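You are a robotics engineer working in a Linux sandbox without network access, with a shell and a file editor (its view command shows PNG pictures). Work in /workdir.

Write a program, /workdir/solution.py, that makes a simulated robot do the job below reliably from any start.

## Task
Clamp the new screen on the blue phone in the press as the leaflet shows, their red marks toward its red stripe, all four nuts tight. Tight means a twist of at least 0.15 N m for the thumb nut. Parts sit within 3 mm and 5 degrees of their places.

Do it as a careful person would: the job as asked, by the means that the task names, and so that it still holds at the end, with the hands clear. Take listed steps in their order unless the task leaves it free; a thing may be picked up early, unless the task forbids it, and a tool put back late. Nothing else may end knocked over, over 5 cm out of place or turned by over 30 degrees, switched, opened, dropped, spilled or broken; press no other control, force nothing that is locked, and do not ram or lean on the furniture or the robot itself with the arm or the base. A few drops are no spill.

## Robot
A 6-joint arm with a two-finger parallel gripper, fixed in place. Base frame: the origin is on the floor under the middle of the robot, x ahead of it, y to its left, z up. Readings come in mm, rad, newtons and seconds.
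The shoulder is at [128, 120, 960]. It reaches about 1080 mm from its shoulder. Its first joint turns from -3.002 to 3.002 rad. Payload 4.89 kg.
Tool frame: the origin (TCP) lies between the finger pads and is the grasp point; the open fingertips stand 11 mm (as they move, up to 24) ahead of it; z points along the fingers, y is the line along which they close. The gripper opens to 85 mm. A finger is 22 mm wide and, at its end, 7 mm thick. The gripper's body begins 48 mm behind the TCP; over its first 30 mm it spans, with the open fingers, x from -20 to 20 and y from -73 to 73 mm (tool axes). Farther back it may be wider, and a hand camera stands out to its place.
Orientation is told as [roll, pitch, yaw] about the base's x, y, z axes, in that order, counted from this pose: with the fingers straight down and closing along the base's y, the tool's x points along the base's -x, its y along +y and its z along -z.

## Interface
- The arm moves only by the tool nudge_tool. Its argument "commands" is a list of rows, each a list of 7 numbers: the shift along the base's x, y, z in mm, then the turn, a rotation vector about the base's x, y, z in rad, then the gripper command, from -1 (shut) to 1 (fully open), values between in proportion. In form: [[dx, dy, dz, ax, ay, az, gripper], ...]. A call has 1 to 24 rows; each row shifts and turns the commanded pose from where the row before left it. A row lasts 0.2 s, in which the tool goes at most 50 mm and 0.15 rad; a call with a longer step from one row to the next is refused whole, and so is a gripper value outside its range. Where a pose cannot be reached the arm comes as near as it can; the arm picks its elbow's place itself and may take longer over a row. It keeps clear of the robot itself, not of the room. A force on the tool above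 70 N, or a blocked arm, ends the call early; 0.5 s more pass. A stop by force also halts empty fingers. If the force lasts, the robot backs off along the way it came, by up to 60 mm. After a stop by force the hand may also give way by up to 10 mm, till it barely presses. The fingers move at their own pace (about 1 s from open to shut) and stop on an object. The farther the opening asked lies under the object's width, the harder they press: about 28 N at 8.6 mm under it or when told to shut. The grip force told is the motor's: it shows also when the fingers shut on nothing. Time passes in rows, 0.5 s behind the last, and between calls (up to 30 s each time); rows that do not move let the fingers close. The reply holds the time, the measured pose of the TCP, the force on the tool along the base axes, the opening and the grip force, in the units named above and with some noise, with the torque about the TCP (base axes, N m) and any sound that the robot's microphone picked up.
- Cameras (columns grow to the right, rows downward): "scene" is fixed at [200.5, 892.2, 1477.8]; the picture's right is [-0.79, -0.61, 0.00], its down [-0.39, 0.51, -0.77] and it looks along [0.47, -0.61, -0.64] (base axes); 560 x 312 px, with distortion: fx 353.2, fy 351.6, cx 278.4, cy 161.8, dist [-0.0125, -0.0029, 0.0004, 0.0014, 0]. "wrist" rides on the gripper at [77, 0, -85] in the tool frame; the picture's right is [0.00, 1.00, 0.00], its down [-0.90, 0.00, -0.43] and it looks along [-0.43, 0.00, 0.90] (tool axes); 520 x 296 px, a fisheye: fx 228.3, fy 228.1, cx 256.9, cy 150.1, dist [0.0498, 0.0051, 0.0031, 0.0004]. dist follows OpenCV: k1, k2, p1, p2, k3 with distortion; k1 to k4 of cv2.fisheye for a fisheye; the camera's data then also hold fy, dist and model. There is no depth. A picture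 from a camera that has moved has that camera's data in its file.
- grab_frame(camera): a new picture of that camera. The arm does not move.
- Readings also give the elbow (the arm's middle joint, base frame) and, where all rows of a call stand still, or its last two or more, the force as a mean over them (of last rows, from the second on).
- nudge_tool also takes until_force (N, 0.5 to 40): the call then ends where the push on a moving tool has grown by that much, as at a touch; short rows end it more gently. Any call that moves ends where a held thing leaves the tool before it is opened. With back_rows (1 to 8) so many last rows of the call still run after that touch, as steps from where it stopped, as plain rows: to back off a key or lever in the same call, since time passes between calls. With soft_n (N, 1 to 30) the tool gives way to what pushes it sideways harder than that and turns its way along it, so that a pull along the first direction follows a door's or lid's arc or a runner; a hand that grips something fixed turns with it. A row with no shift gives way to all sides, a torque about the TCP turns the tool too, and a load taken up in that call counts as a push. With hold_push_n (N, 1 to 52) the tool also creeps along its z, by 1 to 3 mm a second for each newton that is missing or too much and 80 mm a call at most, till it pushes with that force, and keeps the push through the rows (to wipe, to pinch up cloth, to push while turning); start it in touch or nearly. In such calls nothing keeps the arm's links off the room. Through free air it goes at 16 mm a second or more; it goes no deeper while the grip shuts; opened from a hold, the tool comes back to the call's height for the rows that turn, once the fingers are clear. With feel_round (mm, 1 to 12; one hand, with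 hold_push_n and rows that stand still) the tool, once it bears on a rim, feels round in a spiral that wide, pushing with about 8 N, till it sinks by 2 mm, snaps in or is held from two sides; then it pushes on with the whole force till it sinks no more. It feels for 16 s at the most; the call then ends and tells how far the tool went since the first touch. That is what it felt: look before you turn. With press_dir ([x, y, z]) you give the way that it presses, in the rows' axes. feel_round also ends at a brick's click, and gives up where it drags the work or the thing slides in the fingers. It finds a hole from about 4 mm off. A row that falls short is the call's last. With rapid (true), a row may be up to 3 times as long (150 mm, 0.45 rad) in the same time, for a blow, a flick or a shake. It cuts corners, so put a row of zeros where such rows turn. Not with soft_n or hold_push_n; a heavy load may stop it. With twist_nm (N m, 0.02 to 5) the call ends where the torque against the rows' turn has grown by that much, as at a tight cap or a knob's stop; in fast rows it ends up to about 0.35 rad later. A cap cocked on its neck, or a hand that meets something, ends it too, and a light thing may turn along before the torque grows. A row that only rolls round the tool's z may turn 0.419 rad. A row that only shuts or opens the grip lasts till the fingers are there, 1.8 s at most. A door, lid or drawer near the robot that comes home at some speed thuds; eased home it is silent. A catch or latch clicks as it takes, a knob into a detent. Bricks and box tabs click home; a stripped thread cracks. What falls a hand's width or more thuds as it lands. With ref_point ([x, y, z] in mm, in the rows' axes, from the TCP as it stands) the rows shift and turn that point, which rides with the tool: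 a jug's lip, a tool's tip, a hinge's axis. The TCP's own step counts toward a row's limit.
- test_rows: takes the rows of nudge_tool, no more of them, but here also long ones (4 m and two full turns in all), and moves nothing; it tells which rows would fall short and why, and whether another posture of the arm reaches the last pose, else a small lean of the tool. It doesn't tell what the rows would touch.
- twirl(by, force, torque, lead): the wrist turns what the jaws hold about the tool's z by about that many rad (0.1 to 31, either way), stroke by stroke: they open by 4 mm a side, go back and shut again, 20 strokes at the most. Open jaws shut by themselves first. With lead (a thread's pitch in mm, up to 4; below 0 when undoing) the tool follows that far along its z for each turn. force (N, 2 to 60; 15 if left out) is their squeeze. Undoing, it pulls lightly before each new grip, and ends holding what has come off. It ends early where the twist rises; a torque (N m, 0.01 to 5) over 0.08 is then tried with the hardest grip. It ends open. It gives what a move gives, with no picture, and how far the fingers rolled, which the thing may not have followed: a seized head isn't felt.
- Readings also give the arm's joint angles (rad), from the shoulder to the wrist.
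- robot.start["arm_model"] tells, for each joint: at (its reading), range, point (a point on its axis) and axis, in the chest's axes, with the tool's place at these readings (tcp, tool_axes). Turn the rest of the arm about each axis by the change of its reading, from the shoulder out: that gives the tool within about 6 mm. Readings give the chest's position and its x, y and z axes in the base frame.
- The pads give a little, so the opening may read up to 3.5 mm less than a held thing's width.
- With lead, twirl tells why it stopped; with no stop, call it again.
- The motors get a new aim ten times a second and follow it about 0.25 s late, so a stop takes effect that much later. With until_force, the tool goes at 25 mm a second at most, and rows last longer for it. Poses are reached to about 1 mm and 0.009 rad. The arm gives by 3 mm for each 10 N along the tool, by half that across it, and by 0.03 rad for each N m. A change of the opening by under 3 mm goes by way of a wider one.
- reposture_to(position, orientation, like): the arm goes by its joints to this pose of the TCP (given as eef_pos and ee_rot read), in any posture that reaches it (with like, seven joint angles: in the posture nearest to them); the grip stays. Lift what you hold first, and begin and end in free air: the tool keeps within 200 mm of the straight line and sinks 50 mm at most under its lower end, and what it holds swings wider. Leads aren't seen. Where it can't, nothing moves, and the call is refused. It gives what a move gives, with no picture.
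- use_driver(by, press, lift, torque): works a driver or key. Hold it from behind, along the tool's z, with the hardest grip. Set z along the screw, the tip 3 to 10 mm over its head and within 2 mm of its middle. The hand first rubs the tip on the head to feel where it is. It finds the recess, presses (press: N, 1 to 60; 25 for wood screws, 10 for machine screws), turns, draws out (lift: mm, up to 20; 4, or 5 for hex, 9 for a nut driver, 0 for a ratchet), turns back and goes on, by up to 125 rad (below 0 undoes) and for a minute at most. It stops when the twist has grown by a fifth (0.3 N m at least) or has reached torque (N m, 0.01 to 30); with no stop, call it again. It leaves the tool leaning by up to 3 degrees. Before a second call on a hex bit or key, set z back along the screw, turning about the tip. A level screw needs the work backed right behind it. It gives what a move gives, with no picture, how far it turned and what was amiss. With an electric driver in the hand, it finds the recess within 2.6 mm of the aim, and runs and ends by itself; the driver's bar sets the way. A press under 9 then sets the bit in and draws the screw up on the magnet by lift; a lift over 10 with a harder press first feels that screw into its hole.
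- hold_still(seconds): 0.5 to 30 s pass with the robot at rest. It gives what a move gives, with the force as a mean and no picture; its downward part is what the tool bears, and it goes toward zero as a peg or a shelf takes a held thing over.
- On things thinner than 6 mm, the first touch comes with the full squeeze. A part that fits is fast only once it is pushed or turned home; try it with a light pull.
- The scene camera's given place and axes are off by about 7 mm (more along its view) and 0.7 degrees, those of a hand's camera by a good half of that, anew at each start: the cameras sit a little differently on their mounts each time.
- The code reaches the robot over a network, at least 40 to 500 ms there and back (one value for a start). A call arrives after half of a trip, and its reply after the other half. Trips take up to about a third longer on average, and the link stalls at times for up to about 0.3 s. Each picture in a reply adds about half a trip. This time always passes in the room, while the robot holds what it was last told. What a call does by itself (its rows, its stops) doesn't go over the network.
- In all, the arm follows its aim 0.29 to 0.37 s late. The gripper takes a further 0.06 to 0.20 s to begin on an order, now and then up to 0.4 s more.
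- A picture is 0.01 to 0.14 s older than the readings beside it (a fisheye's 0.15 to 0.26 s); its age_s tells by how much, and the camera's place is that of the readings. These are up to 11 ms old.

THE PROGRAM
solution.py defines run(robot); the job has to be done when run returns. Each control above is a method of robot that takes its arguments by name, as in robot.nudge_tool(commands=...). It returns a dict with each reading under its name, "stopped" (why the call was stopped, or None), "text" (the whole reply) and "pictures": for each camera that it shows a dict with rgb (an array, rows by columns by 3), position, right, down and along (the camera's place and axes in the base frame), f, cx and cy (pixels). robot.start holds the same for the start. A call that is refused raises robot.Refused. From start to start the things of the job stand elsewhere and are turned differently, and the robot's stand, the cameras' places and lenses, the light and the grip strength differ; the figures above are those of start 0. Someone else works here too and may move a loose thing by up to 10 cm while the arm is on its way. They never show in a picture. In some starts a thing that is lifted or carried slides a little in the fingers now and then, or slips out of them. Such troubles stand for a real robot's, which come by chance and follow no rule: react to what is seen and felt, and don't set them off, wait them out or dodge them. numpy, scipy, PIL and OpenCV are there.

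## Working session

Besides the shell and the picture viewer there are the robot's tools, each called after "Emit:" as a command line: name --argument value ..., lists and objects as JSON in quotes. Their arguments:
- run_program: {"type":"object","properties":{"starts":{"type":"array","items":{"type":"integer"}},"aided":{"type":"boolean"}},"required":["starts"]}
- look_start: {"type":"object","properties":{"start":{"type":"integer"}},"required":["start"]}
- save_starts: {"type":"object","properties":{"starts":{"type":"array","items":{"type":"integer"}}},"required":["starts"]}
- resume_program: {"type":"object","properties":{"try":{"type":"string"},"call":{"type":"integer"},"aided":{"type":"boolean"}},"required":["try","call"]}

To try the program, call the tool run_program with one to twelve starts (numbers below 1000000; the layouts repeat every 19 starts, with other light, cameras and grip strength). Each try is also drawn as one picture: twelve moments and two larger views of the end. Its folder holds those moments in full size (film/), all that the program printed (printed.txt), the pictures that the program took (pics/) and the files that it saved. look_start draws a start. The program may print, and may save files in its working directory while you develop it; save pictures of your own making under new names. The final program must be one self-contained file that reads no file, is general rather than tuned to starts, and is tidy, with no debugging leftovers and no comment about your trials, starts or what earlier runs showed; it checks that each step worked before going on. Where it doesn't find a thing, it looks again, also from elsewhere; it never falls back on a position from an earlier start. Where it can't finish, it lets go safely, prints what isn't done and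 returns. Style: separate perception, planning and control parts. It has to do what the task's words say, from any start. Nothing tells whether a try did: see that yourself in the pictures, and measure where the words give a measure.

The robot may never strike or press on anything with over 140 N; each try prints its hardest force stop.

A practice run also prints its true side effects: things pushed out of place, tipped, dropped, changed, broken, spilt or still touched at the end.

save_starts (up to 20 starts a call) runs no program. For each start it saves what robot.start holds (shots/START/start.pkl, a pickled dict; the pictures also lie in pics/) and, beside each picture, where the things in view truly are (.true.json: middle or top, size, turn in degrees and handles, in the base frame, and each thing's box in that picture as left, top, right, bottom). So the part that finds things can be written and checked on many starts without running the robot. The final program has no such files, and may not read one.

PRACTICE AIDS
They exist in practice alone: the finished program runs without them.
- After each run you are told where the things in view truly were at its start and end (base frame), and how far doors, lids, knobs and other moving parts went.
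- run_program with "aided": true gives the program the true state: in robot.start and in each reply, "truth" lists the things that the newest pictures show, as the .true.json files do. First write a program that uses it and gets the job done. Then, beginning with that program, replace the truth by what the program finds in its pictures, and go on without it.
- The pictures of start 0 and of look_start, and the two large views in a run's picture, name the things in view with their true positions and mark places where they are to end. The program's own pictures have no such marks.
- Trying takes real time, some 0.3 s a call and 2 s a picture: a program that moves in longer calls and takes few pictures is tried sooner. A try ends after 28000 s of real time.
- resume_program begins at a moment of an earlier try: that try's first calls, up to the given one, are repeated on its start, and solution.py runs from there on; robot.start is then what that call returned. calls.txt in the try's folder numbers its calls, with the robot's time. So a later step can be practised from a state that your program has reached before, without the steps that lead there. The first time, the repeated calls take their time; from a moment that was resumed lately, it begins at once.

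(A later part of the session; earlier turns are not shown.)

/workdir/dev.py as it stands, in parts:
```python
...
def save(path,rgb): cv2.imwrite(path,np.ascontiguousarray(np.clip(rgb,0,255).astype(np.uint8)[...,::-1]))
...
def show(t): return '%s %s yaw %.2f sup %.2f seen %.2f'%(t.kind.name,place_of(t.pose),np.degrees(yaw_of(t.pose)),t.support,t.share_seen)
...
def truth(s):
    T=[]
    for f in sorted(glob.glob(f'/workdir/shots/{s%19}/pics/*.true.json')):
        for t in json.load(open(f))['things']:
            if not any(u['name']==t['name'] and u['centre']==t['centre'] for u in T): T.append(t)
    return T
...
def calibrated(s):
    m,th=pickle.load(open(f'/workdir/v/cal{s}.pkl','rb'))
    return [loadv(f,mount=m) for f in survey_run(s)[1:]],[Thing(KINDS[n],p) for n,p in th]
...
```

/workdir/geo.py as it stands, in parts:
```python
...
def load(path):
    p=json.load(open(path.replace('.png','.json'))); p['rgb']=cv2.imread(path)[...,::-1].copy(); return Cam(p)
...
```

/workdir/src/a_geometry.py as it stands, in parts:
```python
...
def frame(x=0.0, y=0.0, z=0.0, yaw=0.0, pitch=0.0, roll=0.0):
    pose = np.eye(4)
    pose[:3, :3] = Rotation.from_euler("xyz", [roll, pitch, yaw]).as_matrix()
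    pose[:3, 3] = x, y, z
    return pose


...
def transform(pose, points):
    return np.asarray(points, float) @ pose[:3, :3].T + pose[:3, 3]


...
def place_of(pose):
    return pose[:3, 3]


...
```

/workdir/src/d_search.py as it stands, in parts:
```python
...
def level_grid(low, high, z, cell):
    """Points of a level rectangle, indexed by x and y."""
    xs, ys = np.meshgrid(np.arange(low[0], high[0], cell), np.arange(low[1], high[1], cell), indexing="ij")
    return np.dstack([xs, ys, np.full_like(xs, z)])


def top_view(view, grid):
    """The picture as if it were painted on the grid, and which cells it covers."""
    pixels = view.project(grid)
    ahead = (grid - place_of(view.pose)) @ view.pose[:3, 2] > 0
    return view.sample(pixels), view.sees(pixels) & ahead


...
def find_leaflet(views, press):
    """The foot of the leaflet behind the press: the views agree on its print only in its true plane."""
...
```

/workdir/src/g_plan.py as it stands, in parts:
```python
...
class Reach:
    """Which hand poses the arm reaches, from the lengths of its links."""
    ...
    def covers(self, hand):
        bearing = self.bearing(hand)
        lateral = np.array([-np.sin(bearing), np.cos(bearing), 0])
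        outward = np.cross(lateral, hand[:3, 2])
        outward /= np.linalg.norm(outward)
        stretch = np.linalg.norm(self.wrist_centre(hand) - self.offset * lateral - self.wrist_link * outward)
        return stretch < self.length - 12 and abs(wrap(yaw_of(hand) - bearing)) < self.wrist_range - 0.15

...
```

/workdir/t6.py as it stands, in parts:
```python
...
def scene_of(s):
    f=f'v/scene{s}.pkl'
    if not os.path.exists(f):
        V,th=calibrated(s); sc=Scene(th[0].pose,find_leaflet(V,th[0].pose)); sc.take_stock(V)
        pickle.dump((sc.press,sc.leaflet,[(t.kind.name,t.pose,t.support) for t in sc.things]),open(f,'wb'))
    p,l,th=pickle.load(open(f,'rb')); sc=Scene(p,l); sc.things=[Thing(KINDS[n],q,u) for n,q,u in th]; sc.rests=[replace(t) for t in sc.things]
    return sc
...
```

```bash
cd /workdir && cat src/e_scene.py src/g_plan.py src/m_arm.py
```

```text
WORK_AREA = (290, 420)


class Scene:
    """What is known of the bench: the press, the leaflet and the parts."""

    def __init__(self, press, leaflet):
        self.press, self.leaflet = press, leaflet
        self.things = []
        self.rests = []

    @property
    def bench(self):
        return self.press[2, 3] - PRESS.size[2]

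    @property
    def levels(self):
        """The bench, and the risers of the mats, which are level with the press's top."""
        return [self.bench, self.press[2, 3]]

    def loose(self, kind):
        return [thing for thing in self.things if thing.kind is kind and thing.seat is None]

    def vacant(self, seats):
        return [seat for seat in seats if all(thing.seat is not seat for thing in self.things)]

    def sits_in(self, thing, seat):
        miss = inverse(self.press @ seat.pose) @ thing.pose
        askew = abs(wrap(yaw_of(miss), thing.kind.period)) if thing.kind.period else 0.0
        return np.linalg.norm(place_of(miss)) < 2.0 and max(askew, tilt_of(miss)) < 0.085

    def could_hold(self, kind, pose):
        """Whether a part could lie here: not on the leaflet, nor in another part."""
        behind, aside, _ = place_of(inverse(self.leaflet) @ pose)
        if behind > 0 and abs(aside) < LEAFLET_SIZE[0] / 2:
            return False
        return not any(apart(thing.pose, pose) < min(kind.size[1], thing.kind.size[1]) / 2
                       and abs(thing.pose[2, 3] - pose[2, 3]) < (15 if thing.seat is None else 1.5)
                       for thing in self.things)

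    def search(self, kind, count, views, middle, half, heights):
        """Add up to so many parts of a kind that the views show within a rectangle."""
        low, high = np.subtract(middle, half), np.add(middle, half)
        found = []
        for z in heights:
            for score, pose in likely_poses(kind, views, low, high, z, count + 8):
                near = best_views(views, pose)
                if score > 0.4 and near and self.could_hold(kind, pose) and has_colour(Thing(kind, pose), near):
                    found.append(measure(kind, pose, near, self.levels))
        for thing in sorted(found, key=lambda thing: -thing.support):
            if count and thing.support > FAIR_SUPPORT + 0.1 and self.could_hold(kind, thing.pose):
                self.things.append(thing)
                count -= 1

    def take_stock(self, views):
        """Find anew all the parts that aren't mounted yet."""
        self.things = [thing for thing in self.things if thing.seat is not None]
        stack = max([thing.pose[2, 3] + thing.kind.size[2] for thing in self.things], default=self.press[2, 3])
        for seats in STEPS:
            kind = seats[0].kind
            usual_first = self.levels if kind in (STOP, BAR, NUT) else self.levels[::-1]
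            for half, heights in ((WORK_AREA, usual_first[:1]), (WORK_AREA, usual_first[1:]),
                                  ((120, 90), np.arange(stack + 5, self.press[2, 3], -8))):
                missing = len(self.vacant(seats)) - len(self.loose(kind))
                if missing:
                    self.search(kind, missing, views, self.press[:2, 3], half, heights)
        if not self.rests:
            self.rests = [replace(thing) for thing in self.things]


# ======================================================================================
# Planning
# ======================================================================================

PLAY = 9.0
HOVER = 45.0
LEAST_CLEARANCE = 1.2
GOOD_CLEARANCE = 6.0
TRAVEL_CLEARANCE = 10.0
PUT_ASIDE_COST = 150.0
IMPOSSIBLE = 1e4


class Reach:
    """Which hand poses the arm reaches, from the lengths of its links."""

    def __init__(self, start):
        model = start["arm_model"]
        base, shoulder, _, elbow, wrist, bend, flange = np.array(model["point"])
        lateral = np.array(model["axis"][1])
        self.base = base + start["chest position"]
        self.length = sum(np.linalg.norm(np.cross(link, lateral)) for link in (elbow - shoulder, wrist - elbow))
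        self.offset = (bend - base) @ lateral
        self.wrist_link = (flange - bend) @ model["axis"][5]
        self.hand_length = (model["tcp"] - bend) @ model["axis"][6]
        self.wrist_range = model["range"][6][1]

    def wrist_centre(self, hand):
        return transform(hand, (0, 0, self.hand_length)) - self.base

    def bearing(self, hand):
        """The angle of the first joint."""
        centre = self.wrist_centre(hand)
        return np.arctan2(centre[1], centre[0]) - np.arcsin(self.offset / np.linalg.norm(centre[:2]))

    def wound_yaw(self, hand):
        """The hand's yaw, counted the way that the last joint has to turn."""
        return self.bearing(hand) + wrap(yaw_of(hand) - self.bearing(hand))

    def covers(self, hand):
        bearing = self.bearing(hand)
        lateral = np.array([-np.sin(bearing), np.cos(bearing), 0])
        outward = np.cross(lateral, hand[:3, 2])
        outward /= np.linalg.norm(outward)
        stretch = np.linalg.norm(self.wrist_centre(hand) - self.offset * lateral - self.wrist_link * outward)
        return stretch < self.length - 12 and abs(wrap(yaw_of(hand) - bearing)) < self.wrist_range - 0.15

    def pulled_in(self, hand):
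        """The pose, moved toward the robot as far as is needed to reach it."""
        inward = (self.base - place_of(hand)) * [1, 1, 0]
        poses = (frame(*share * inward) @ hand for share in np.arange(0, 0.5, 0.01))
        return next((pose for pose in poses if self.covers(pose)), hand)

    def between(self, start, end, step, turn_step=0.12):
        """Evenly spaced poses from one pose to another."""
        ends = np.array([[*place_of(pose), self.wound_yaw(pose),
                          *Rotation.from_matrix(pose[:3, :3]).as_euler("xyz")[1::-1]] for pose in (start, end)])
        change = ends[1] - ends[0]
        count = int(np.ceil(max(np.linalg.norm(change[:3]) / step, np.abs(change[3:]).sum() / turn_step, 1)))
        return [frame(*values) for values in np.linspace(*ends, count + 1)]


class Block:
    """A box that stands on a pose's origin."""

    def __init__(self, pose, size):
        self.half = np.array(size) / 2
        self.to_own = inverse(pose @ frame(z=self.half[2]))
        self.top = transform(pose, prism(rectangle(*size[:2]), size[2]))[:, 2].max()

    def distances(self, points):
        outside = np.abs(transform(self.to_own, points)) - self.half
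        return np.linalg.norm(np.maximum(outside, 0), axis=-1) + np.minimum(outside.max(-1), 0)


def obstacles(scene, without=None):
    """Blocks for all that stands on the bench. The leaflet's block has a margin and runs on behind the mat."""
    width, height = LEAFLET_SIZE
    leaning = scene.leaflet @ frame(pitch=LEAFLET_LEAN) @ frame(100 - 4, width / 2 - 5, -80)
    return [Block(leaning, (200, 2 * width, height + 85)),
            Block(scene.press @ frame(z=-PRESS.size[2]), PRESS.size),
            *(Block(scene.press @ peg, PEG_SIZE) for peg in PEGS),
            *(Block(scene.press @ frame(x, y), STUD_SIZE) for x, y in STUDS),
            *(Block(thing.pose, thing.kind.size) for thing in scene.things if thing is not without)]


@lru_cache
def hand_points(*gaps):
    """Points that outline the hand with its fingers at each of these gaps."""
    points = np.vstack([fill_in(solid, 4) for gap in gaps for solid in finger_solids(gap)]
                       + [fill_in(solid, 10) for solid in UPPER_HAND + [PALM]])
    return points[np.unique(np.round(points / 3), axis=0, return_index=True)[1]]


def part_points(kind):
    return fill_in(prism(rectangle(*kind.size[:2]), 0, kind.size[2]), 5)


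def clearance(hand, points, blocks, enough=25.0):
    """The least distance from points that ride with the hand to the blocks."""
    points = transform(hand, points)
    least = enough
    for block in blocks:
        if block.distances(place_of(hand)) < 140:
            low = points[points[:, 2] < block.top + least]
            least = block.distances(low).min(initial=least)
    return least


def clearance_cost(hand, kind, underside, blocks):
    """The cost of closing or opening the fingers round a part here; what lies under the part doesn't count."""
    width = kind.size[1]
    room = clearance(hand, hand_points(width, width + PLAY), [block for block in blocks if block.top > underside + 1])
    return IMPOSSIBLE if room < LEAST_CLEARANCE else 3 * max(GOOD_CLEARANCE - room, 0)


@dataclass
class Grasp:
    """The hand's pose in a part's frame, and the part's pose in the hand once the pads have squared it."""
    hand: np.ndarray
    in_hand: np.ndarray
    cost: float


@lru_cache
def grasps_of(kind):
    """All the ways to hold a kind of part, the plainest first."""
    turns = {STOP: 4, WASHER: 24, NUT: 24}.get(kind, 2)
    width, grasps = kind.size[1], []
    for turn, tip, shift, pitch, roll in itertools.product(
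            np.arange(turns) * FULL_TURN / turns, kind.tips, kind.shifts,
            (0, 7, -7, 13, -13, 19, -19, 25, -25, 31, -31), (0, 5, -5, 9, -9, 13, -13) if kind is BAR else (0,)):
        cost = abs(pitch) + 2.5 * abs(roll) + abs(shift) + 3 * (tip - kind.tips[0])
        pitch, roll = np.radians([pitch, roll])
        if kind is STOP:
            shift += STOP_HOLE * (np.cos(turn) + np.sin(turn))
        height = tip + 11 * abs(np.sin(pitch)) + ((width + PLAY) / 2 + 7) * abs(np.sin(roll))
        at_tips = frame(yaw=turn) @ frame(shift, 0, height, 0, pitch)
        sunk = frame(z=fingertip(width) - width / 2 * abs(np.sin(roll)))
        grasps.append(Grasp(at_tips @ frame(roll=roll) @ frame(z=fingertip(width)), inverse(at_tips @ sunk), cost))
    return sorted(grasps, key=lambda grasp: grasp.cost)


def alike_poses(kind, pose):
    """The poses in which a part looks just as in this one."""
    return [pose @ frame(yaw=turn) for turn in np.arange(0, FULL_TURN - 0.01, kind.period or FULL_TURN / 12)]


class Planner:
    """Chooses parts, grasps, places to let go and ways between them."""

    def __init__(self, scene, reach):
        self.scene, self.reach = scene, reach

    def visit_cost(self, hand, kind, underside, blocks):
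        """The cost of coming down to a hand pose round a part; the camera does best on the robot's side."""
        if not (self.reach.covers(hand) and self.reach.covers(raised(hand, HOVER + 15))):
            return IMPOSSIBLE
        return clearance_cost(hand, kind, underside, blocks) + 1.5 * abs(yaw_of(hand))

    def seating(self, in_hand, seat, blocks=None):
        """The cost and the hand pose of putting a held part in its seat."""
        if seat.kind is NUT and (tilt_of(in_hand) > 0.07 or np.linalg.norm(in_hand[:2, 3]) > 1.6):
            return IMPOSSIBLE, None
        goal = self.scene.press @ seat.pose
        blocks = blocks or obstacles(self.scene)
        hands = [pose @ inverse(in_hand) for pose in alike_poses(seat.kind, goal)]
        best = IMPOSSIBLE, None
        for hand in sorted(hands, key=lambda hand: abs(yaw_of(hand))):
            if 1.5 * abs(yaw_of(hand)) < best[0]:
                cost = self.visit_cost(hand, seat.kind, goal[2, 3], blocks)
                best = (cost, hand) if cost < best[0] else best
        return best

    def best_grasps(self, thing, seats):
        """For each seat the cheapest grasp with its cost, and whether the part can go straight there."""
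        blocks = obstacles(self.scene, without=thing)
        best = [(IMPOSSIBLE, None, False)] * len(seats)
        for grasp in grasps_of(thing.kind):
            if grasp.cost >= max(entry[0] for entry in best):
                break
            picking = grasp.cost + self.visit_cost(thing.pose @ grasp.hand, thing.kind, thing.pose[2, 3], blocks)
            for index, seat in enumerate(seats):
                if picking < best[index][0]:
                    seating = self.seating(grasp.in_hand, seat, blocks)[0]
                    if picking + min(seating, PUT_ASIDE_COST) < best[index][0]:
                        best[index] = picking + min(seating, PUT_ASIDE_COST), grasp, seating < IMPOSSIBLE
        return best

    def next_move(self, things, seats):
        """The part to take next with its grasp and its seat, or None if none can be taken."""
        options = [self.best_grasps(thing, seats) for thing in things]
        pairs = zip(*linear_sum_assignment([[entry[0] for entry in row] for row in options]))
        row, column = min(pairs, key=lambda pair: options[pair[0]][pair[1]][0])
        grasp = options[row][column][1]
        return grasp and (things[row], grasp, seats[column])

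    def free_places(self, kind):
        """Poses where a part can lie, on risers if it came from some, those near the robot first."""
        rests = self.scene.rests
        risers = [rest.pose for rest in rests if rest.kind.size[:2] == kind.size[:2]
                  and abs(rest.pose[2, 3] - self.scene.press[2, 3]) < 1]
        on_bench = np.array([rest.pose[:2, 3] for rest in rests if abs(rest.pose[2, 3] - self.scene.bench) < 1]
                            + [self.scene.press[:2, 3]], np.float32)
        area = cv2.convexHull(on_bench)
        mats = [Block(at_height(rest.pose, self.scene.bench), np.add(rest.kind.size, 24))
                for rest in rests if rest.pose[2, 3] > self.scene.bench + 1]
        spots = [frame(*point) for point in level_grid(on_bench.min(0), on_bench.max(0), self.scene.bench, 10).reshape(-1, 3)
                 if cv2.pointPolygonTest(area, point[:2].tolist(), True) > 0]
        spots = [pose @ frame(yaw=yaw) for pose in spots for yaw in (0, np.pi / 2)
                 if clearance(pose @ frame(yaw=yaw), part_points(kind), mats) > 8]
        middle = self.scene.press @ frame(-120, -110)
        return sorted(risers, key=lambda pose: pose[0, 3]) + sorted(spots, key=lambda pose: apart(pose, middle))

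    def putting_aside(self, kind, in_hand):
        """The hand pose that sets a held part down where it can be taken afresh, or None."""
        blocks, points = obstacles(self.scene), part_points(kind)
        places = self.free_places(kind)
        for room in (18, 8):
            for place in places:
                if clearance(place, points, blocks) < room or not self.reach.covers(frame(*place_of(place) + [0, 0, 80])):
                    continue
                turns = alike_poses(kind, place) if kind.period < FULL_TURN else [place, place @ frame(yaw=np.pi)]
                hands = [pose @ inverse(in_hand) for pose in turns]
                cost, hand = min(((self.visit_cost(hand, kind, place[2, 3], blocks), hand) for hand in hands),
                                 key=lambda entry: entry[0])
                if cost < IMPOSSIBLE:
                    return hand
        return None

    def route(self, start, end, points, step):
        """Poses from over the start to over the end, each raised enough to clear all that stands there."""
        blocks = obstacles(self.scene)
        poses = self.reach.between(start, end, step)
        needs = np.array([next((lift for lift in range(0, 300, 6) if clearance(
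            raised(pose, lift), points, blocks, TRAVEL_CLEARANCE) >= TRAVEL_CLEARANCE), 300) for pose in poses])
        index = np.arange(len(poses))
        lifts = (needs - 12 * np.maximum(np.abs(index[:, None] - index) - 1, 0)).max(1)
        lifts = np.minimum(np.maximum.accumulate(lifts), np.maximum.accumulate(lifts[::-1])[::-1])
        return [raised(pose, lift) for pose, lift in zip(poses, lifts)]


def survey_poses(middle, yaw=0.0):
    """Hand poses from which the camera sees the whole work area round a point."""
    spots = [(-100, 230), (10, 170), (10, 0), (-110, 40), (-110, -140), (20, -150), (60, -300), (-100, -310)]
    return [frame(middle[0] + x, middle[1] + y, middle[2] + 190, yaw) for x, y in spots]


def circling_poses(middle):
    """Hand poses from which the camera sees a point closely from many sides."""
    sides = [(-90, 0, 0), (-90, -25, 0), (0, 0, 25), (0, 0, 0), (0, 0, -25), (90, -25, 0), (90, 0, 0), (150, 0, 0)]
    return [frame(*middle, 0, pitch, roll) @ frame(yaw=yaw) @ frame(25, 0, 120) for yaw, pitch, roll in np.radians(sides)]


# ======================================================================================
# Control: the arm
# ======================================================================================


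class Arm:
    """Moves to absolute poses through the robot's relative rows, and takes pictures."""

    def __init__(self, robot):
        self.robot = robot
        self.reading = robot.start
        self.aim = self.pose
        self.opening = 85.0
        self.mount = np.zeros(6)

    @property
    def pose(self):
        roll, pitch, yaw = self.reading["ee_rot"]
        return frame(*self.reading["eef_pos"], yaw, pitch, roll)

    @property
    def gap(self):
        return self.reading["finger_gap"]

    def path(self, target, step, turn_step=0.12):
        """Poses from the aim to the target; the wrist turns the way that its joint allows."""
        joints = self.reading["joint angles"]
        ends = np.array([np.r_[place_of(pose), Rotation.from_matrix(pose[:3, :3]).as_euler("xyz")[::-1]]
                         for pose in (self.aim, target)])
        wound = joints[0] - joints[-1]
        ends[0, 3] = wound + wrap(ends[0, 3] - wound)
        change = ends[1] - ends[0]
        count = int(np.ceil(max(np.linalg.norm(change[:3]) / step, np.abs(change[3:]).sum() / turn_step, 1)))
        shares = np.linspace(0, 1, count + 1)
        if step > 15 and count > 1:
            shares = np.r_[0, shares[1] / 3, shares[1:-1], 1 - shares[1] / 3, 1]
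        return [frame(*(ends[0] + share * change)) for share in shares]

    def rows(self, poses):
        grip = float(np.clip(self.opening / 42.5 - 1, -1, 1))
        return [[*map(float, place_of(end) - place_of(start)), *map(float, turn_between(start, end)), grip]
                for start, end in zip(poses, poses[1:])]

    def move(self, target, step=40.0, **options):
        """Go straight to the target. Returns why the move was stopped, or None."""
        poses = self.path(target, step)
        for first in range(0, len(poses) - 1, 24):
            part = poses[first:first + 25]
            self.reading = self.robot.nudge_tool(commands=self.rows(part), **options)
            self.aim = part[-1]
            if self.reading["stopped"]:
                self.aim = self.pose
                break
        return self.reading["stopped"]

    def settle(self, target, within=0.5, tries=5):
        """Go to the target and correct what the joints' play leaves."""
        self.move(target, 6)
        for _ in range(tries):
            miss = place_of(target) - place_of(self.pose)
            turn = turn_between(self.pose, target)
            if np.linalg.norm(miss[:2]) < within and abs(miss[2]) < 1.4 * within and np.abs(turn).max() < 0.006:
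                break
            self.aim = twist(np.r_[0, 0, 0, -0.7 * turn]) @ at_place(target, (0, 0, 0))
            self.aim = at_place(self.aim, place_of(target) - 0.7 * miss)
            self.move(target)

    def stay(self, count=1, **options):
        self.reading = self.robot.nudge_tool(commands=self.rows([self.aim] * (count + 1)), **options)

    def set_opening(self, opening):
        self.opening = opening
        self.stay()

    def rest(self, seconds=0.5):
        self.reading = self.robot.hold_still(seconds=seconds)

    def look(self):
        self.rest()
        view = View(self.robot.grab_frame(camera="wrist")["pictures"]["wrist"], self.pose, self.gap)
        view.set_mount(self.mount)
        return view
```

```bash
cd /workdir && cat dev.py t6.py xlib.py x4.py
```

```text
import glob,json,sys
exec(''.join(open(f).read() for f in sorted(glob.glob('/workdir/src/[a-z]_*.py'))))
np.set_printoptions(suppress=True,linewidth=170,precision=2)
CAM=np.eye(4); CAM[:3,:3]=Rotation.from_matrix(np.array([[0,1,0],[.9035,0,.4287],[.4287,0,-.9035]]).T).as_matrix(); CAM[:3,3]=[-77.3,-.5,84.9]
def loadv(path,gap=85,mount=None):
    p=json.load(open(path.replace('.png','.json'))); p['rgb']=cv2.imread(path)[...,::-1].copy()
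    v=View(p)
    if v.fisheye: v=View(p,v.told@inverse(CAM),gap)
    if mount is not None: v.set_mount(mount)
    v.path=path
    return v
def save(path,rgb): cv2.imwrite(path,np.ascontiguousarray(np.clip(rgb,0,255).astype(np.uint8)[...,::-1]))
def overlay(v,things,k=4,mask=False,reach=2):
    im=cv2.resize(np.clip(v.rgb,0,255).astype(np.uint8),None,fx=k,fy=k,interpolation=cv2.INTER_CUBIC)
    if mask:
        cs,_=cv2.findContours(cv2.resize(v.clear,None,fx=k,fy=k,interpolation=cv2.INTER_NEAREST),cv2.RETR_LIST,cv2.CHAIN_APPROX_NONE); cv2.drawContours(im,cs,-1,(255,0,255),1)
    for t in things:
        m=match_edges(v,t.kind,t.pose,reach)
        if m is None: continue
        e=m.errors(t.pose)
        for p,ee,s in zip(v.project(transform(t.pose,m.points)),e,m.strength):
            q=(p+.5)*k-.5; cv2.circle(im,(int(q[0]*16),int(q[1]*16)),int(16*max(.7,k/4)),(0,255,0) if abs(ee)<1 and s>WEAKEST_EDGE else (255,0,0),-1,cv2.LINE_AA,4)
    return im
def crop(v,things,P,r=40,k=5,out=None,**kw):
    im=overlay(v,things,k,**kw); u,w=(v.project(np.array(P,float))+.5)*k
    im=cv2.getRectSubPix(im,(2*r*k,2*r*k),(round(u)+.5,round(w)+.5))[::-1,::-1]
    return im if out is None else cv2.resize(im,(out,out),interpolation=cv2.INTER_AREA)
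def grid(ims,n):
    ims=list(ims)
    while len(ims)%n: ims.append(ims[0]*0)
    return np.vstack([np.hstack(ims[i:i+n]) for i in range(0,len(ims),n)])
def show(t): return '%s %s yaw %.2f sup %.2f seen %.2f'%(t.kind.name,place_of(t.pose),np.degrees(yaw_of(t.pose)),t.support,t.share_seen)
def pics(run): return sorted(glob.glob(f'/workdir/runs/{run}/pics/*wrist.png'),key=lambda f:int(f.split('/')[-1].split('_')[0]))
def survey_run(s): return pics(('009' if s<29 else '010')+f'_start{s}')
def truth(s):
    T=[]
    for f in sorted(glob.glob(f'/workdir/shots/{s%19}/pics/*.true.json')):
        for t in json.load(open(f))['things']:
            if not any(u['name']==t['name'] and u['centre']==t['centre'] for u in T): T.append(t)
    return T
import pickle
KINDS={k.name:k for k in (PRESS,PHONE,SCREEN,PAD,PLATE,BAR,WASHER,STOP,NUT)}
def calibrated(s):
    m,th=pickle.load(open(f'/workdir/v/cal{s}.pkl','rb'))
    return [loadv(f,mount=m) for f in survey_run(s)[1:]],[Thing(KINDS[n],p) for n,p in th]
def mosaic(V,g):
    tot,w=0,1e-9
    for v in V:
        rgb,seen=top_view(v,g); d=place_of(v.pose)-g; k=seen*np.abs(d[...,2])**3/(d**2).sum(-1)**2
        tot=tot+rgb*k[...,None]; w=w+k
    return tot/w[...,None]
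from dev import *
import time,os
def scene_of(s):
    f=f'v/scene{s}.pkl'
    if not os.path.exists(f):
        V,th=calibrated(s); sc=Scene(th[0].pose,find_leaflet(V,th[0].pose)); sc.take_stock(V)
        pickle.dump((sc.press,sc.leaflet,[(t.kind.name,t.pose,t.support) for t in sc.things]),open(f,'wb'))
    p,l,th=pickle.load(open(f,'rb')); sc=Scene(p,l); sc.things=[Thing(KINDS[n],q,u) for n,q,u in th]; sc.rests=[replace(t) for t in sc.things]
    return sc
if __name__=='__main__':
  for s in map(int,sys.argv[1:]):
    t0=time.time(); sc=scene_of(s); t1=time.time()
    pl=Planner(sc,Reach(pickle.load(open(f'shots/{s%19}/start.pkl','rb'))))
    out=[]
    for seats in STEPS:
        kind=seats[0].kind
        for k in range(8):
            if not sc.vacant(seats): break
            if not sc.loose(kind): out.append('MISSING '+kind.name); break
            mv=pl.next_move(sc.loose(kind),sc.vacant(seats))
            if not mv: out.append('STUCK %s %s'%(kind.name,[place_of(inverse(sc.press)@t.pose).round() for t in sc.loose(kind)])); break
            th,g,seat=mv; sc.things.remove(th)
            c,h=pl.seating(g.in_hand,seat); c0=pl.visit_cost(th.pose@g.hand,kind,th.pose[2,3],obstacles(sc))
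            e=np.degrees(Rotation.from_matrix(g.hand[:3,:3]).as_euler('xyz'))
            tag='%s(c%d r%d p%d k%d s%d)'%(kind.name.split()[-1],g.cost,round(e[0]),round(e[1]),c0,c)
            if h is None:
                h=pl.putting_aside(kind,g.in_hand); out.append('ASIDE '+tag+(' NOPLACE' if h is None else str(place_of(inverse(sc.press)@h).round())))
                if h is None: break
                th.pose=h@g.in_hand
            else:
                th.pose=sc.press@seat.pose; th.seat=seat
                if g.cost>0 or c0>8 or c>8: out.append(tag)
            sc.things.append(th)
    print(s,len(sc.rests),'minsup %.2f'%min(t.support for t in sc.rests),'%.0f+%.0fs'%(t1-t0,time.time()-t1),*out,flush=True)
np.set_printoptions(suppress=True,linewidth=170,precision=2)
def log(a,m=''):
    l=a.reading; print(m,'t',l['t'],l['eef_pos'],l['ee_rot'],'F',l.get('mean force',l['ft_force']),l['ft_torque'],'gap',l['finger_gap'],l['finger_force'],(l['stopped'] or '')[:90],{k:v for k,v in l.items() if not k.startswith('stopped') and k not in ('t','eef_pos','ee_rot','ft_force','mean force','ft_torque','finger_gap','finger_force','stopped','text','joint angles','elbow','chest position','chest axes','pictures','truth',"joints allow a turn about the tool's z of")} or '')
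def show(t): return '%s %s yaw %.2f tilt %.2f sup %.2f seen %.2f'%(t.kind.name,place_of(t.pose),np.degrees(yaw_of(t.pose)),np.degrees(tilt_of(t.pose)),t.support,t.share_seen)
r=np.radians
MOUNT0=np.array([-2.3,3.0,0.55,r(.22),r(.44),r(-.2)])
PR=frame(718.1,404.25,752)
def xpick(a,part,grasp,width,high=860):
    h=part@grasp
    a.opening=width+12
    a.move(at_height(a.aim,high)); a.move(at_height(h,high)); a.move(raised(h,15)); a.move(h,5); a.rest(); log(a,'down')
    inhand=inverse(a.pose)@part
    a.set_opening(0); a.rest(); log(a,'shut')
    a.move(raised(h,15),5); a.move(at_height(h,high)); 
    return inhand
def xsee(a,kind,inhand):
    v=a.look(); log(a,'held'); t=Thing(kind,a.pose@inhand); fit([t],[v],(2,2,1,0,.05,.03),axes=a.pose)
    n=inverse(a.pose)@t.pose
    print('  expected',show(Thing(kind,inhand)),'\n  seen',show(Thing(kind,n,t.support,t.share_seen)))
    return n
def xpick(a,part,grasp,width,high=850):
    h=part@grasp
    a.opening=width+12
    a.move(at_height(a.aim,high)); a.move(at_height(h,high)); a.move(raised(h,15)); a.settle(h); log(a,'down')
    inhand=inverse(a.pose)@part
    a.set_opening(0); log(a,'shut')
    a.move(raised(h,15),5); a.move(at_height(h,high)); 
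    return inhand
def xplace(a,kind,goal,ih,entry,width,push=12,force=3,high=850,release=True):
    h=goal@inverse(ih)
    a.move(at_height(h,high)); a.move(raised(h,entry+15)); a.settle(raised(h,entry+3)); log(a,'over %s'%place_of(h))
    a.move(raised(h,-3),2,until_force=force); log(a,'touch %.1f'%(a.pose[2,3]-h[2,3]))
    if a.pose[2,3]-h[2,3]>1.5 or not release:
        a.stay(4,hold_push_n=push,feel_round=3); a.aim=a.pose; log(a,'feel %.1f'%(a.pose[2,3]-h[2,3]))
    a.look()
    if release:
        a.set_opening(width+8); a.move(raised(a.aim,30),10); a.move(at_height(a.aim,high))
    return h
def centred(ih,p=(0,0,0)):
    ih=ih.copy(); ih[1,3]=0; return ih
def run(robot):
    a=Arm(robot)
    sv=View(robot.start['pictures']['scene'])
    p=spot_pad(sv,755)
    a.move(frame(p[0]-220,p[1]-30,max(a.pose[2,3],1000)))
    v=a.look(); q=spot_pad(v,755)
    p=crossing([place_of(sv.pose),place_of(v.pose)],[p,q]); print(p.round())
    for dy in (60,-90,-240,-390):
        a.move(frame(p[0]-170,p[1]+dy,945)); a.look()
    c=np.array([p[0]-66,p[1]-133-50,752])
    for yaw,pitch,roll in ((-90,0,0),(-90,-25,0),(0,0,25),(0,0,0),(0,0,-25),(90,-25,0),(90,0,0),(160,0,0)):
        h=frame(*c,0,r(pitch),r(roll))@frame(yaw=r(yaw))@frame(25,0,120)
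        a.move(h); a.look()
```

```bash
cd /workdir && export OMP_NUM_THREADS=1 OPENBLAS_NUM_THREADS=1 && sed -i "s/^def calibrated(s):/KINDS.update({'yellow rubber pad':PAD,'nylon washer':WASHER})\ndef calibrated(s):/" dev.py && python3 - <<'E'
import pickle
m,th=pickle.load(open('/workdir/v/cal19.pkl','rb')); print([n for n,p in th])
E
(python3 t6.py $(seq 19 28) > o1.txt 2>&1 & python3 t6.py $(seq 29 37) > o2.txt 2>&1; wait); cat o1.txt o2.txt
```

```text
['press', 'yellow rubber pad', 'blue phone', 'nylon washer', 'nylon washer', 'nylon washer', 'nylon washer', 'corner stop', 'corner stop', 'corner stop', 'corner stop']
Still running in the background as job /tmp/bash_jobs.1000/984b50abd9b2 (pid 2745).
```

```bash
cd /workdir && cat o1.txt o2.txt; ls v/scene*; top -bn1 | head -15
```

```text
19 18 minsup 0.78 33+372s stop(c7 r0 p-7 k2 s6) stop(c25 r0 p-25 k2 s6) stop(c35 r0 p-31 k0 s12) ASIDE stop(c0 r0 p0 k0 s10000)[-138.  -80.   15.] ASIDE stop(c0 r0 p0 k2 s10000)[-138.  -80.   15.] ASIDE stop(c0 r0 p0 k2 s10000)[-138.  -80.   15.] ASIDE stop(c0 r0 p0 k2 s10000)[-138.  -80.   15.] ASIDE stop(c0 r0 p0 k2 s10000)[-138.  -80.   15.] phone(c25 r0 p-25 k0 s13) STUCK new screen [array([-85., 229.,   0.])] STUCK rubber pad [array([ 66., 134.,   0.])] STUCK pressure plate [array([ 69., 226.,   0.])] bar(c75 r-13 p-31 k2 s2) ASIDE bar(c29 r-9 p-7 k2 s10000)[ -68. -147.   16.] ASIDE bar(c0 r0 p0 k2 s10000)[ -68. -144.   14.] ASIDE bar(c0 r0 p0 k2 s10000)[ -68. -144.   14.] ASIDE bar(c0 r0 p0 k2 s10000)[ -68. -144.   14.] ASIDE bar(c0 r0 p0 k2 s10000)[ -68. -144.   14.] ASIDE bar(c0 r0 p0 k2 s10000)[ -68. -144.   14.] ASIDE bar(c0 r0 p0 k2 s10000)[ -68. -144.   14.] washer(c7 r0 p-7 k0 s0) washer(c19 r0 p-19 k0 s0) washer(c19 r0 p-19 k0 s1) washer(c31 r0 p-31 k0 s2) ASIDE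 nut(c0 r0 p0 k0 s10000)[-118. -174.   17.] ASIDE nut(c0 r0 p0 k0 s10000)[-118. -224.   17.] ASIDE nut(c0 r0 p0 k0 s10000)[-118. -174.   17.] ASIDE nut(c0 r0 p0 k0 s10000)[-118. -224.   17.] ASIDE nut(c0 r0 p0 k0 s10000)[-118. -174.   17.] ASIDE nut(c0 r0 p0 k0 s10000)[-118. -224.   17.] ASIDE nut(c0 r0 p0 k0 s10000)[-118. -174.   17.] ASIDE nut(c0 r0 p0 k0 s10000)[-118. -224.   17.]
29 18 minsup 0.82 27+335s stop(c19 r0 p-19 k1 s6) stop(c25 r0 p-25 k1 s9) stop(c43 r0 p-13 k14 s0) phone(c13 r0 p-7 k0 s0) screen(c25 r0 p-25 k0 s13) ASIDE pad(c43 r0 p-31 k0 s10000) NOPLACE STUCK pressure plate [array([ 48., 236.,   0.])] bar(c12 r5 p0 k2 s2) STUCK clamp bar [array([ 112., -177.,  -10.])] washer(c7 r0 p-7 k0 s0) washer(c7 r0 p-7 k0 s1) washer(c19 r0 p-19 k0 s0) ASIDE nut(c0 r0 p0 k0 s10000)[-121. -107.   17.] ASIDE nut(c0 r0 p0 k0 s10000)[-121. -157.   17.] ASIDE nut(c0 r0 p0 k0 s10000)[ -71. -107.   17.] ASIDE nut(c0 r0 p0 k0 s10000)[ -71. -107.   17.] ASIDE nut(c0 r0 p0 k0 s10000)[ -71. -107.   17.] ASIDE nut(c0 r0 p0 k0 s10000)[ -71. -107.   17.] ASIDE nut(c0 r0 p0 k0 s10000)[ -71. -107.   17.]
v/scene19.pkl
v/scene20.pkl
v/scene29.pkl
v/scene30.pkl
top - 18:46:03 up  1:34,  0 users,  load average: 2.08, 1.96, 1.73
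Tasks: 77 total, 3 running, 74 sleep, 0 d-sleep, 0 stopped, 0 zombie
%Cpu(s):100.0 us,  0.0 sy,  0.0 ni,  0.0 id,  0.0 wa,  0.0 hi,  0.0 si,  0.0 st 
MiB Mem :   3987.3 total,   3627.8 free,    418.8 used,    129.3 buff/cache     
MiB Swap:      0.0 total,      0.0 free,      0.0 used.   3568.4 avail Mem 

  PID USER      PR  NI    VIRT    RES    SHR S  %CPU  %MEM     TIME+ COMMAND
 2750 agent     20   0  505028 120652  57292 R  99.6   3.0   9:38.13 python3.13
 2753 agent     20   0  504880 120636  57428 R  94.8   3.0   9:36.34 python3.13
    1 root      10 -10   68064  13280   9772 S   0.0   0.3   0:24.46 process_a+
    2 root      20   0       0      0      0 S   0.0   0.0   0:00.00 kthreadd
    3 root      20   0       0      0      0 S   0.0   0.0   0:00.00 pool_work+
    4 root       0 -20       0      0      0 I   0.0   0.0   0:00.00 kworker/R+
    5 root       0 -20       0      0      0 I   0.0   0.0   0:00.00 kworker/R+
    6 root       0 -20       0      0      0 I   0.0   0.0   0:00.00 kworker/R+
```

```bash
cd /workdir && kill -- -$(cat /tmp/bash_jobs.1000/984b50abd9b2/pid); export OMP_NUM_THREADS=1 OPENBLAS_NUM_THREADS=1; cat > t7.py <<'E'
from t6 import *
s=19
sc=scene_of(s); st=pickle.load(open(f'shots/{s%19}/start.pkl','rb')); R=Reach(st)
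print(vars(R)); print(st['arm_model'])
print(place_of(sc.press),place_of(sc.leaflet))
for t in sc.things: print(show(t), R.covers(frame(*place_of(t.pose)+[0,0,24])), np.linalg.norm((place_of(t.pose)-R.base)[:2]).round())
for r in range(800,1050,10): print(r,R.covers(frame(60+r,0,770)),R.covers(frame(60+r,0,830)),end='; ')
E
python3 t7.py
```

```text
{'base': array([ 60.,   0., 960.]), 'length': np.float64(817.0351988633104), 'offset': np.float64(134.02228), 'wrist_link': np.float64(-99.96195999999999), 'hand_length': np.float64(242.10869999999997), 'wrist_range': 3.05433}
{'at': [-0.51644, 0.03456, 0.0, 1.65597, 1.6907, 1.5708, -0.51644], 'range': [[-2.96706, 2.96706], [-1.65806, 1.95477], [0.0, 0.0], [0.03491, 2.86234], [-1.15192, 4.76475], [-2.96706, 2.96706], [-3.05433, 3.05433]], 'point': [[60.0, 0.0, 0.0], [128.1, 120.0, 0.0], [128.1, 120.0, 0.0], [76.2, -1.2, 424.7], [414.7, -193.4, 377.9], [477.4, -82.9, 377.9], [564.3, -132.3, 277.9]], 'axis': [[0.0, 0.0, 1.0], [0.4938, 0.8696, 0.0], [0.0, 0.0, 0.0], [0.4938, 0.8696, 0.0], [-0.4938, -0.8696, 0.0], [-0.8696, 0.4938, 0.0], [0.0001, 0.0, -1.0]], 'slides': [False, False, False, False, False, False, False], 'tcp': [564.4, -132.3, 135.8], 'tool_axes': [[-1.0, 0.0, -0.0001], [0.0, 1.0, 0.0], [0.0001, 0.0, -1.0]]}
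[718.66 404.91 752.09] [859.66 404.96 740.09]
corner stop [600.62 140.74 740.09] yaw -10.16 sup 0.95 seen 0.00 True 559.0
corner stop [879.07 146.67 740.09] yaw 0.40 sup 0.90 seen 0.00 False 832.0
corner stop [571.09 459.5  740.09] yaw 5.91 sup 0.89 seen 0.00 True 687.0
corner stop [660.38 221.11 740.09] yaw 105.10 sup 0.78 seen 0.00 True 640.0
blue phone [630.9  541.96 752.09] yaw -1.32 sup 0.96 seen 0.00 False 787.0
new screen [633.35 633.95 752.09] yaw -1.43 sup 0.82 seen 0.00 False 855.0
rubber pad [784.92 539.4  752.09] yaw 178.61 sup 0.93 seen 0.00 False 904.0
pressure plate [787.08 630.52 752.09] yaw 178.47 sup 0.85 seen 0.00 False 962.0
clamp bar [784.59 217.13 740.09] yaw 83.25 sup 0.96 seen 0.00 False 756.0
clamp bar [831.96 245.1  740.09] yaw 87.35 sup 0.96 seen 0.00 False 810.0
washer [723.64 295.88 752.09] yaw 0.00 sup 0.98 seen 0.00 False 727.0
washer [723.59 249.64 752.09] yaw 0.00 sup 0.95 seen 0.00 True 709.0
washer [723.65 203.68 752.09] yaw 0.00 sup 0.93 seen 0.00 True 694.0
washer [723.66 157.78 752.09] yaw 0.00 sup 0.92 seen 0.00 True 682.0
thumb nut [579.96 229.2  740.09] yaw 0.00 sup 0.94 seen 0.00 True 568.0
thumb nut [673.86 156.2  740.09] yaw 0.00 sup 0.94 seen 0.00 True 633.0
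thumb nut [603.27 281.51 740.09] yaw 0.00 sup 0.84 seen 0.00 True 612.0
thumb nut [596.09 375.09 740.09] yaw 0.00 sup 0.80 seen 0.00 True 654.0
800 False False; 810 False False; 820 False False; 830 False False; 840 False False; 850 False False; 860 False False; 870 False False; 880 False False; 890 False False; 900 False False; 910 False False; 920 False False; 930 False False; 940 False False; 950 False False; 960 False False; 970 False False; 980 False False; 990 False False; 1000 False False; 1010 False False; 1020 False False; 1030 False False; 1040 False False; 
```

```bash
cd /workdir && export OMP_NUM_THREADS=1 OPENBLAS_NUM_THREADS=1; sed -i 's/self.wrist_link = (flange - bend) @ model\["axis"\]\[5\]/self.wrist_link = (bend - flange) @ model["axis"][5]/' src/g_plan.py && python3 t7.py | tail -20 && timeout 400 python3 -m cProfile -s cumtime t6.py 19 | head -45 | cut -c1-400
```

```text
[718.66 404.91 752.09] [859.66 404.96 740.09]
corner stop [600.62 140.74 740.09] yaw -10.16 sup 0.95 seen 0.00 True 559.0
corner stop [879.07 146.67 740.09] yaw 0.40 sup 0.90 seen 0.00 True 832.0
corner stop [571.09 459.5  740.09] yaw 5.91 sup 0.89 seen 0.00 True 687.0
corner stop [660.38 221.11 740.09] yaw 105.10 sup 0.78 seen 0.00 True 640.0
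blue phone [630.9  541.96 752.09] yaw -1.32 sup 0.96 seen 0.00 True 787.0
new screen [633.35 633.95 752.09] yaw -1.43 sup 0.82 seen 0.00 True 855.0
rubber pad [784.92 539.4  752.09] yaw 178.61 sup 0.93 seen 0.00 True 904.0
pressure plate [787.08 630.52 752.09] yaw 178.47 sup 0.85 seen 0.00 False 962.0
clamp bar [784.59 217.13 740.09] yaw 83.25 sup 0.96 seen 0.00 True 756.0
clamp bar [831.96 245.1  740.09] yaw 87.35 sup 0.96 seen 0.00 True 810.0
washer [723.64 295.88 752.09] yaw 0.00 sup 0.98 seen 0.00 True 727.0
washer [723.59 249.64 752.09] yaw 0.00 sup 0.95 seen 0.00 True 709.0
washer [723.65 203.68 752.09] yaw 0.00 sup 0.93 seen 0.00 True 694.0
washer [723.66 157.78 752.09] yaw 0.00 sup 0.92 seen 0.00 True 682.0
thumb nut [579.96 229.2  740.09] yaw 0.00 sup 0.94 seen 0.00 True 568.0
thumb nut [673.86 156.2  740.09] yaw 0.00 sup 0.94 seen 0.00 True 633.0
thumb nut [603.27 281.51 740.09] yaw 0.00 sup 0.84 seen 0.00 True 612.0
thumb nut [596.09 375.09 740.09] yaw 0.00 sup 0.80 seen 0.00 True 654.0
800 True True; 810 True True; 820 True True; 830 True True; 840 True True; 850 True True; 860 True True; 870 True True; 880 True True; 890 True True; 900 True True; 910 True False; 920 False False; 930 False False; 940 False False; 950 False False; 960 False False; 970 False False; 980 False False; 990 False False; 1000 False False; 1010 False False; 1020 False False; 1030 False False; 1040 False False; 19 18 minsup 0.78 0+9s stop(c13 r0 p-13 k2 s6) plate(c19 r0 p-19 k0 s0) bar(c22 r-9 p0 k6 s2)
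         2962950 function calls (2946244 primitive calls) in 10.224 seconds

   Ordered by: cumulative time

   ncalls  tottime  percall  cumtime  percall filename:lineno(function)
    534/1    0.052    0.000   10.228   10.228 {built-in method builtins.exec}
        1    0.005    0.005   10.228   10.228 t6.py:1(<module>)
       18    0.001    0.000    8.581    0.477 <string>:984(next_move)
       37    0.031    0.001    8.579    0.232 <string>:969(best_grasps)
     2336    0.017    0.000    6.918    0.003 <string>:949(visit_cost)
     1913    0.033    0.000    5.739    0.003 <string>:904(clearance_cost)
     1913    0.921    0.000    5.517    0.003 <string>:893(clearance)
    63187    1.073    0.000    4.224    0.000 <string>:865(distances)
       72    0.007    0.000    3.184    0.044 __init__.py:1(<module>)
      508    0.016    0.000    2.124    0.004 <string>:955(seating)
   145904    1.634    0.000    1.634    0.000 {method 'reduce' of 'numpy.ufunc' objects}
    78777    0.630    0.000    1.383    0.000 _linalg.py:2623(norm)
    27373    0.861    0.000    1.201    0.000 <string>:26(frame)
    75595    1.117    0.000    1.176    0.000 <string>:45(transform)
    648/1    0.007    0.000    1.145    1.145 <frozen importlib._bootstrap>:1349(_find_and_load)
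    646/1    0.005    0.000    1.145    1.145 <frozen importlib._bootstrap>:1304(_find_and_load_unlocked)
    619/1    0.004    0.000    1.145    1.145 <frozen importlib._bootstrap>:911(_load_unlocked)
    506/1    0.003    0.000    1.145    1.145 <frozen importlib._bootstrap_external>:1017(exec_module)
   1526/3    0.009    0.000    1.145    0.382 <frozen importlib._bootstrap>:480(_call_with_frames_removed)
        1    0.000    0.000    1.142    1.142 dev.py:1(<module>)
        8    0.178    0.022    1.132    0.142 <string>:919(grasps_of)
    65158    0.068    0.000    1.116    0.000 {method 'max' of 'numpy.ndarray' objects}
    65158    0.037    0.000    1.048    0.000 _methods.py:41(_amax)
     4262    0.127    0.000    0.956    0.000 <string>:834(covers)
       73    0.005    0.000    0.781    0.011 <string>:870(obstacles)
   511/79    0.001    0.000    0.777    0.010 {built-in method builtins.__import__}
  526/219    0.003    0.000    0.763    0.003 <frozen importlib._bootstrap>:1398(_handle_fromlist)
     1971    0.037    0.000    0.735    0.000 <string>:860(__init__)
        1    0.000    0.000    0.586    0.586 _fftlog.py:1(<module>)
        1    0.000    0.000    0.585    0.585 _fftlog_backend.py:1(<module>)
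8977/7976    0.006    0.000    0.498    0.000 {built-in method builtins.hasattr}
     4264    0.164    0.000    0.495    0.000 numeric.py:1556(cross)
     1314    0.003    0.000    0.463    0.000 <string>:878(<genexpr>)
        2    0.000    0.000    0.348    0.174 _support_alternative_backends.py:1(<module>)
     1984    0.144    0.000    0.335    0.000 <string>:87(rectangle)
    26/25    0.000    0.000    0.316    0.013 __init__.py:71(import_module)
    26/25    0.000    0.000    0.316    0.013 <frozen importlib._bootstrap>:1383(_gcd_import)
    12800    0.084    0.000    0.298    0.000 numeric.py:1482(moveaxis)
      4/3    0.000    0.000    0.281    0.094 __init__.py:129(__getattr__)
```

```bash
cd /workdir && export OMP_NUM_THREADS=1 OPENBLAS_NUM_THREADS=1; (timeout 560 python3 t6.py $(seq 20 28) > o1.txt 2>&1 & timeout 560 python3 t6.py $(seq 29 37) > o2.txt 2>&1; wait); cat o1.txt o2.txt | cut -c1-700
```

```text
20 18 minsup 0.78 0+41s pad(c7 r0 p-7 k0 s0) plate(c19 r0 p-19 k0 s0) bar(c22 r-9 p0 k9 s2) ASIDE nut(c4 r0 p0 k9 s10000)[-128. -111.   17.]
21 18 minsup 0.77 32+38s stop(c11 r0 p-7 k2 s6) pad(c7 r0 p-7 k0 s0) plate(c19 r0 p-19 k0 s0) bar(c29 r9 p-7 k14 s2) ASIDE nut(c4 r0 p0 k8 s10000)[-119. -106.   17.]
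22 18 minsup 0.78 35+8s plate(c7 r0 p-7 k0 s0) bar(c22 r9 p0 k11 s2)
23 18 minsup 0.80 31+7s stop(c4 r0 p0 k3 s6) plate(c7 r0 p-7 k0 s0) bar(c32 r13 p0 k5 s2)
24 17 minsup 0.72 35+6s stop(c4 r0 p0 k7 s6) MISSING corner stop plate(c13 r0 p-13 k0 s0) bar(c22 r-9 p0 k7 s2)
25 18 minsup 0.76 33+9s pad(c13 r0 p-13 k0 s0) ASIDE plate(c37 r0 p-31 k0 s10000)[-99. 231.  22.] bar(c22 r-9 p0 k4 s2)
26 18 minsup 0.81 33+7s stop(c7 r0 p-7 k2 s6) bar(c22 r-9 p0 k4 s2)
27 18 minsup 0.76 30+23s pad(c13 r0 p-13 k0 s0) plate(c25 r0 p-25 k0 s0) bar(c22 r9 p0 k11 s2) ASIDE nut(c17 r0 p-13 k5 s10000)[-120. -105.   19.]
28 18 minsup 0.77 30+6s pad(c7 r0 p-7 k0 s0) plate(c25 r0 p-25 k0 s0) bar(c22 r9 p0 k10 s2)
29 18 minsup 0.82 0+8s stop(c4 r0 p0 k3 s6) bar(c7 r0 p7 k5 s2)
30 18 minsup 0.77 0+6s plate(c7 r0 p-7 k0 s0) bar(c22 r-9 p0 k2 s2)
31 18 minsup 0.71 33+39s bar(c32 r13 p0 k0 s2) nut(c0 r0 p0 k13 s0) nut(c24 r0 p0 k13 s0)
32 18 minsup 0.81 28+19s stop(c0 r0 p0 k8 s6) plate(c7 r0 p-7 k0 s0) bar(c22 r9 p0 k15 s2) ASIDE nut(c19 r0 p-19 k1 s10000)[-124. -113.   19.]
33 18 minsup 0.78 36+9s stop(c53 r0 p-19 k14 s0) pad(c7 r0 p-7 k0 s0) plate(c19 r0 p-19 k0 s0) bar(c22 r-9 p0 k15 s2)
34 17 minsup 0.73 35+5s MISSING corner stop plate(c7 r0 p-7 k0 s0) bar(c22 r-9 p0 k9 s2)
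35 18 minsup 0.85 31+6s pad(c7 r0 p-7 k0 s0) plate(c19 r0 p-19 k0 s0) bar(c22 r-9 p0 k2 s2)
36 18 minsup 0.81 33+44s stop(c13 r0 p-13 k1 s6) stop(c4 r0 p0 k11 s6) bar(c22 r-9 p0 k2 s2) ASIDE nut(c4 r0 p0 k8 s10000)[-126. -107.   17.]
37 18 minsup 0.79 30+6s stop(c7 r0 p-7 k0 s6) pad(c13 r0 p-13 k0 s0) plate(c25 r0 p-25 k0 s0) bar(c32 r-13 p0 k12 s2)
```

```bash
cd /workdir && export OMP_NUM_THREADS=1 OPENBLAS_NUM_THREADS=1; python3 - <<'E'
from dev import *
import collections
c=collections.Counter()
for s in range(19):
    for t in truth(s): c[t['name']]+=1
print(c)
V,th=calibrated(19)
L=find_leaflet(V,th[0].pose)
sheet=level_grid((0,-210),(297,210),0,0.5)
g=transform(L@frame(pitch=LEAFLET_LEAN-np.pi/2),sheet)
best=max(V,key=lambda v:top_view(v,g)[1].mean())
ims=sorted(V,key=lambda v:-top_view(v,g)[1].mean())[:2]
save('v/leaf.png',np.hstack([(top_view(v,g)[0]*top_view(v,g)[1][...,None])[::-1,::-1] for v in ims]))
E
ls runs; ls runs/008*; head -c 1500 runs/008*/calls.txt; grep -n twirl runs/*/calls.txt | head
```

```text
Counter({'corner stop': 76, 'nylon washer': 76, 'clamp bar': 38, 'thumb nut': 38, 'blue phone': 19, 'new screen': 19, 'yellow rubber pad': 19, 'pressure plate': 19})
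002_start1
003_start0
004_start0
005_start0
006_start0
007_start0
008_start0
009_start19
009_start20
009_start21
009_start22
009_start23
009_start24
009_start25
009_start26
009_start27
009_start28
010_start29
010_start30
010_start31
010_start32
010_start33
010_start34
010_start35
010_start36
010_start37
calls.txt
film
film.png
pics
printed.txt
solution.py
1 3.4 s nudge_tool
2 5.8 s nudge_tool
3 9.2 s nudge_tool
4 10.7 s nudge_tool
5 12.0 s nudge_tool
6 13.0 s nudge_tool
7 13.9 s nudge_tool
8 15.3 s nudge_tool
9 16.6 s nudge_tool
10 18.2 s nudge_tool
11 21.5 s nudge_tool
12 23.1 s nudge_tool
13 24.2 s nudge_tool
14 26.2 s nudge_tool
15 33.1 s nudge_tool
16 34.1 s hold_still
17 34.2 s grab_frame
18 35.4 s nudge_tool
19 36.7 s nudge_tool
20 38.3 s nudge_tool
21 39.9 s nudge_tool
22 43.9 s nudge_tool
23 45.4 s nudge_tool
24 46.7 s nudge_tool
25 47.7 s nudge_tool
26 48.6 s nudge_tool
27 49.6 s nudge_tool
28 50.5 s nudge_tool
29 51.5 s nudge_tool
30 52.8 s nudge_tool
31 54.2 s nudge_tool
32 55.7 s nudge_tool
33 59.7 s nudge_tool
34 61.2 s nudge_tool
35 62.4 s nudge_tool
36 64.0 s nudge_tool
37 71.2 s nudge_tool
38 72.3 s hold_still
39 72.3 s grab_frame
40 73.8 s nudge_tool
41 75.1 s nudge_tool
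42 76.6 s nudge_tool
43 78.3 s nudge_tool
44 82.4 s nudge_tool
45 84.0 s nudge_tool
46 85.3 s nudge_tool
47 86.7 s nudge_tool
48 88.0 s nudge_tool
49 89.5 s nudge_tool
50 90.6 s nudge_tool
51 94.7 s nudge_tool
52 95.9 s nudge_tool
53 96.8 s nudge_tool
54 97.8 s nudge_tool
55 98.7 s nudge_tool
56 99.7 s nudge_tool
57 100.6 s nudge_tool
58 102.2 s nudge_tool
59 107.4 s nudge_tool
60 108.5 s hold_still
61 108.5 s grab_frame
62 110.5 s nudge_tool
63 111.9 s nudge_tool
64 112.8 s nudge_tool
65 114.0 s nudge_tool
66 116.5 s nudge_tool
67 118.0 s nudge_tool
68 119.4 s nudge_tool
69 120.3 s nudge_tool
70 121.3 s nudge_tool
71 122.3 s nudge_tool
72 123runs/008_start0/calls.txt:361:361 620.5 s twirl
runs/008_start0/calls.txt:364:364 691.0 s twirl
runs/008_start0/calls.txt:367:367 706.1 s twirl
```

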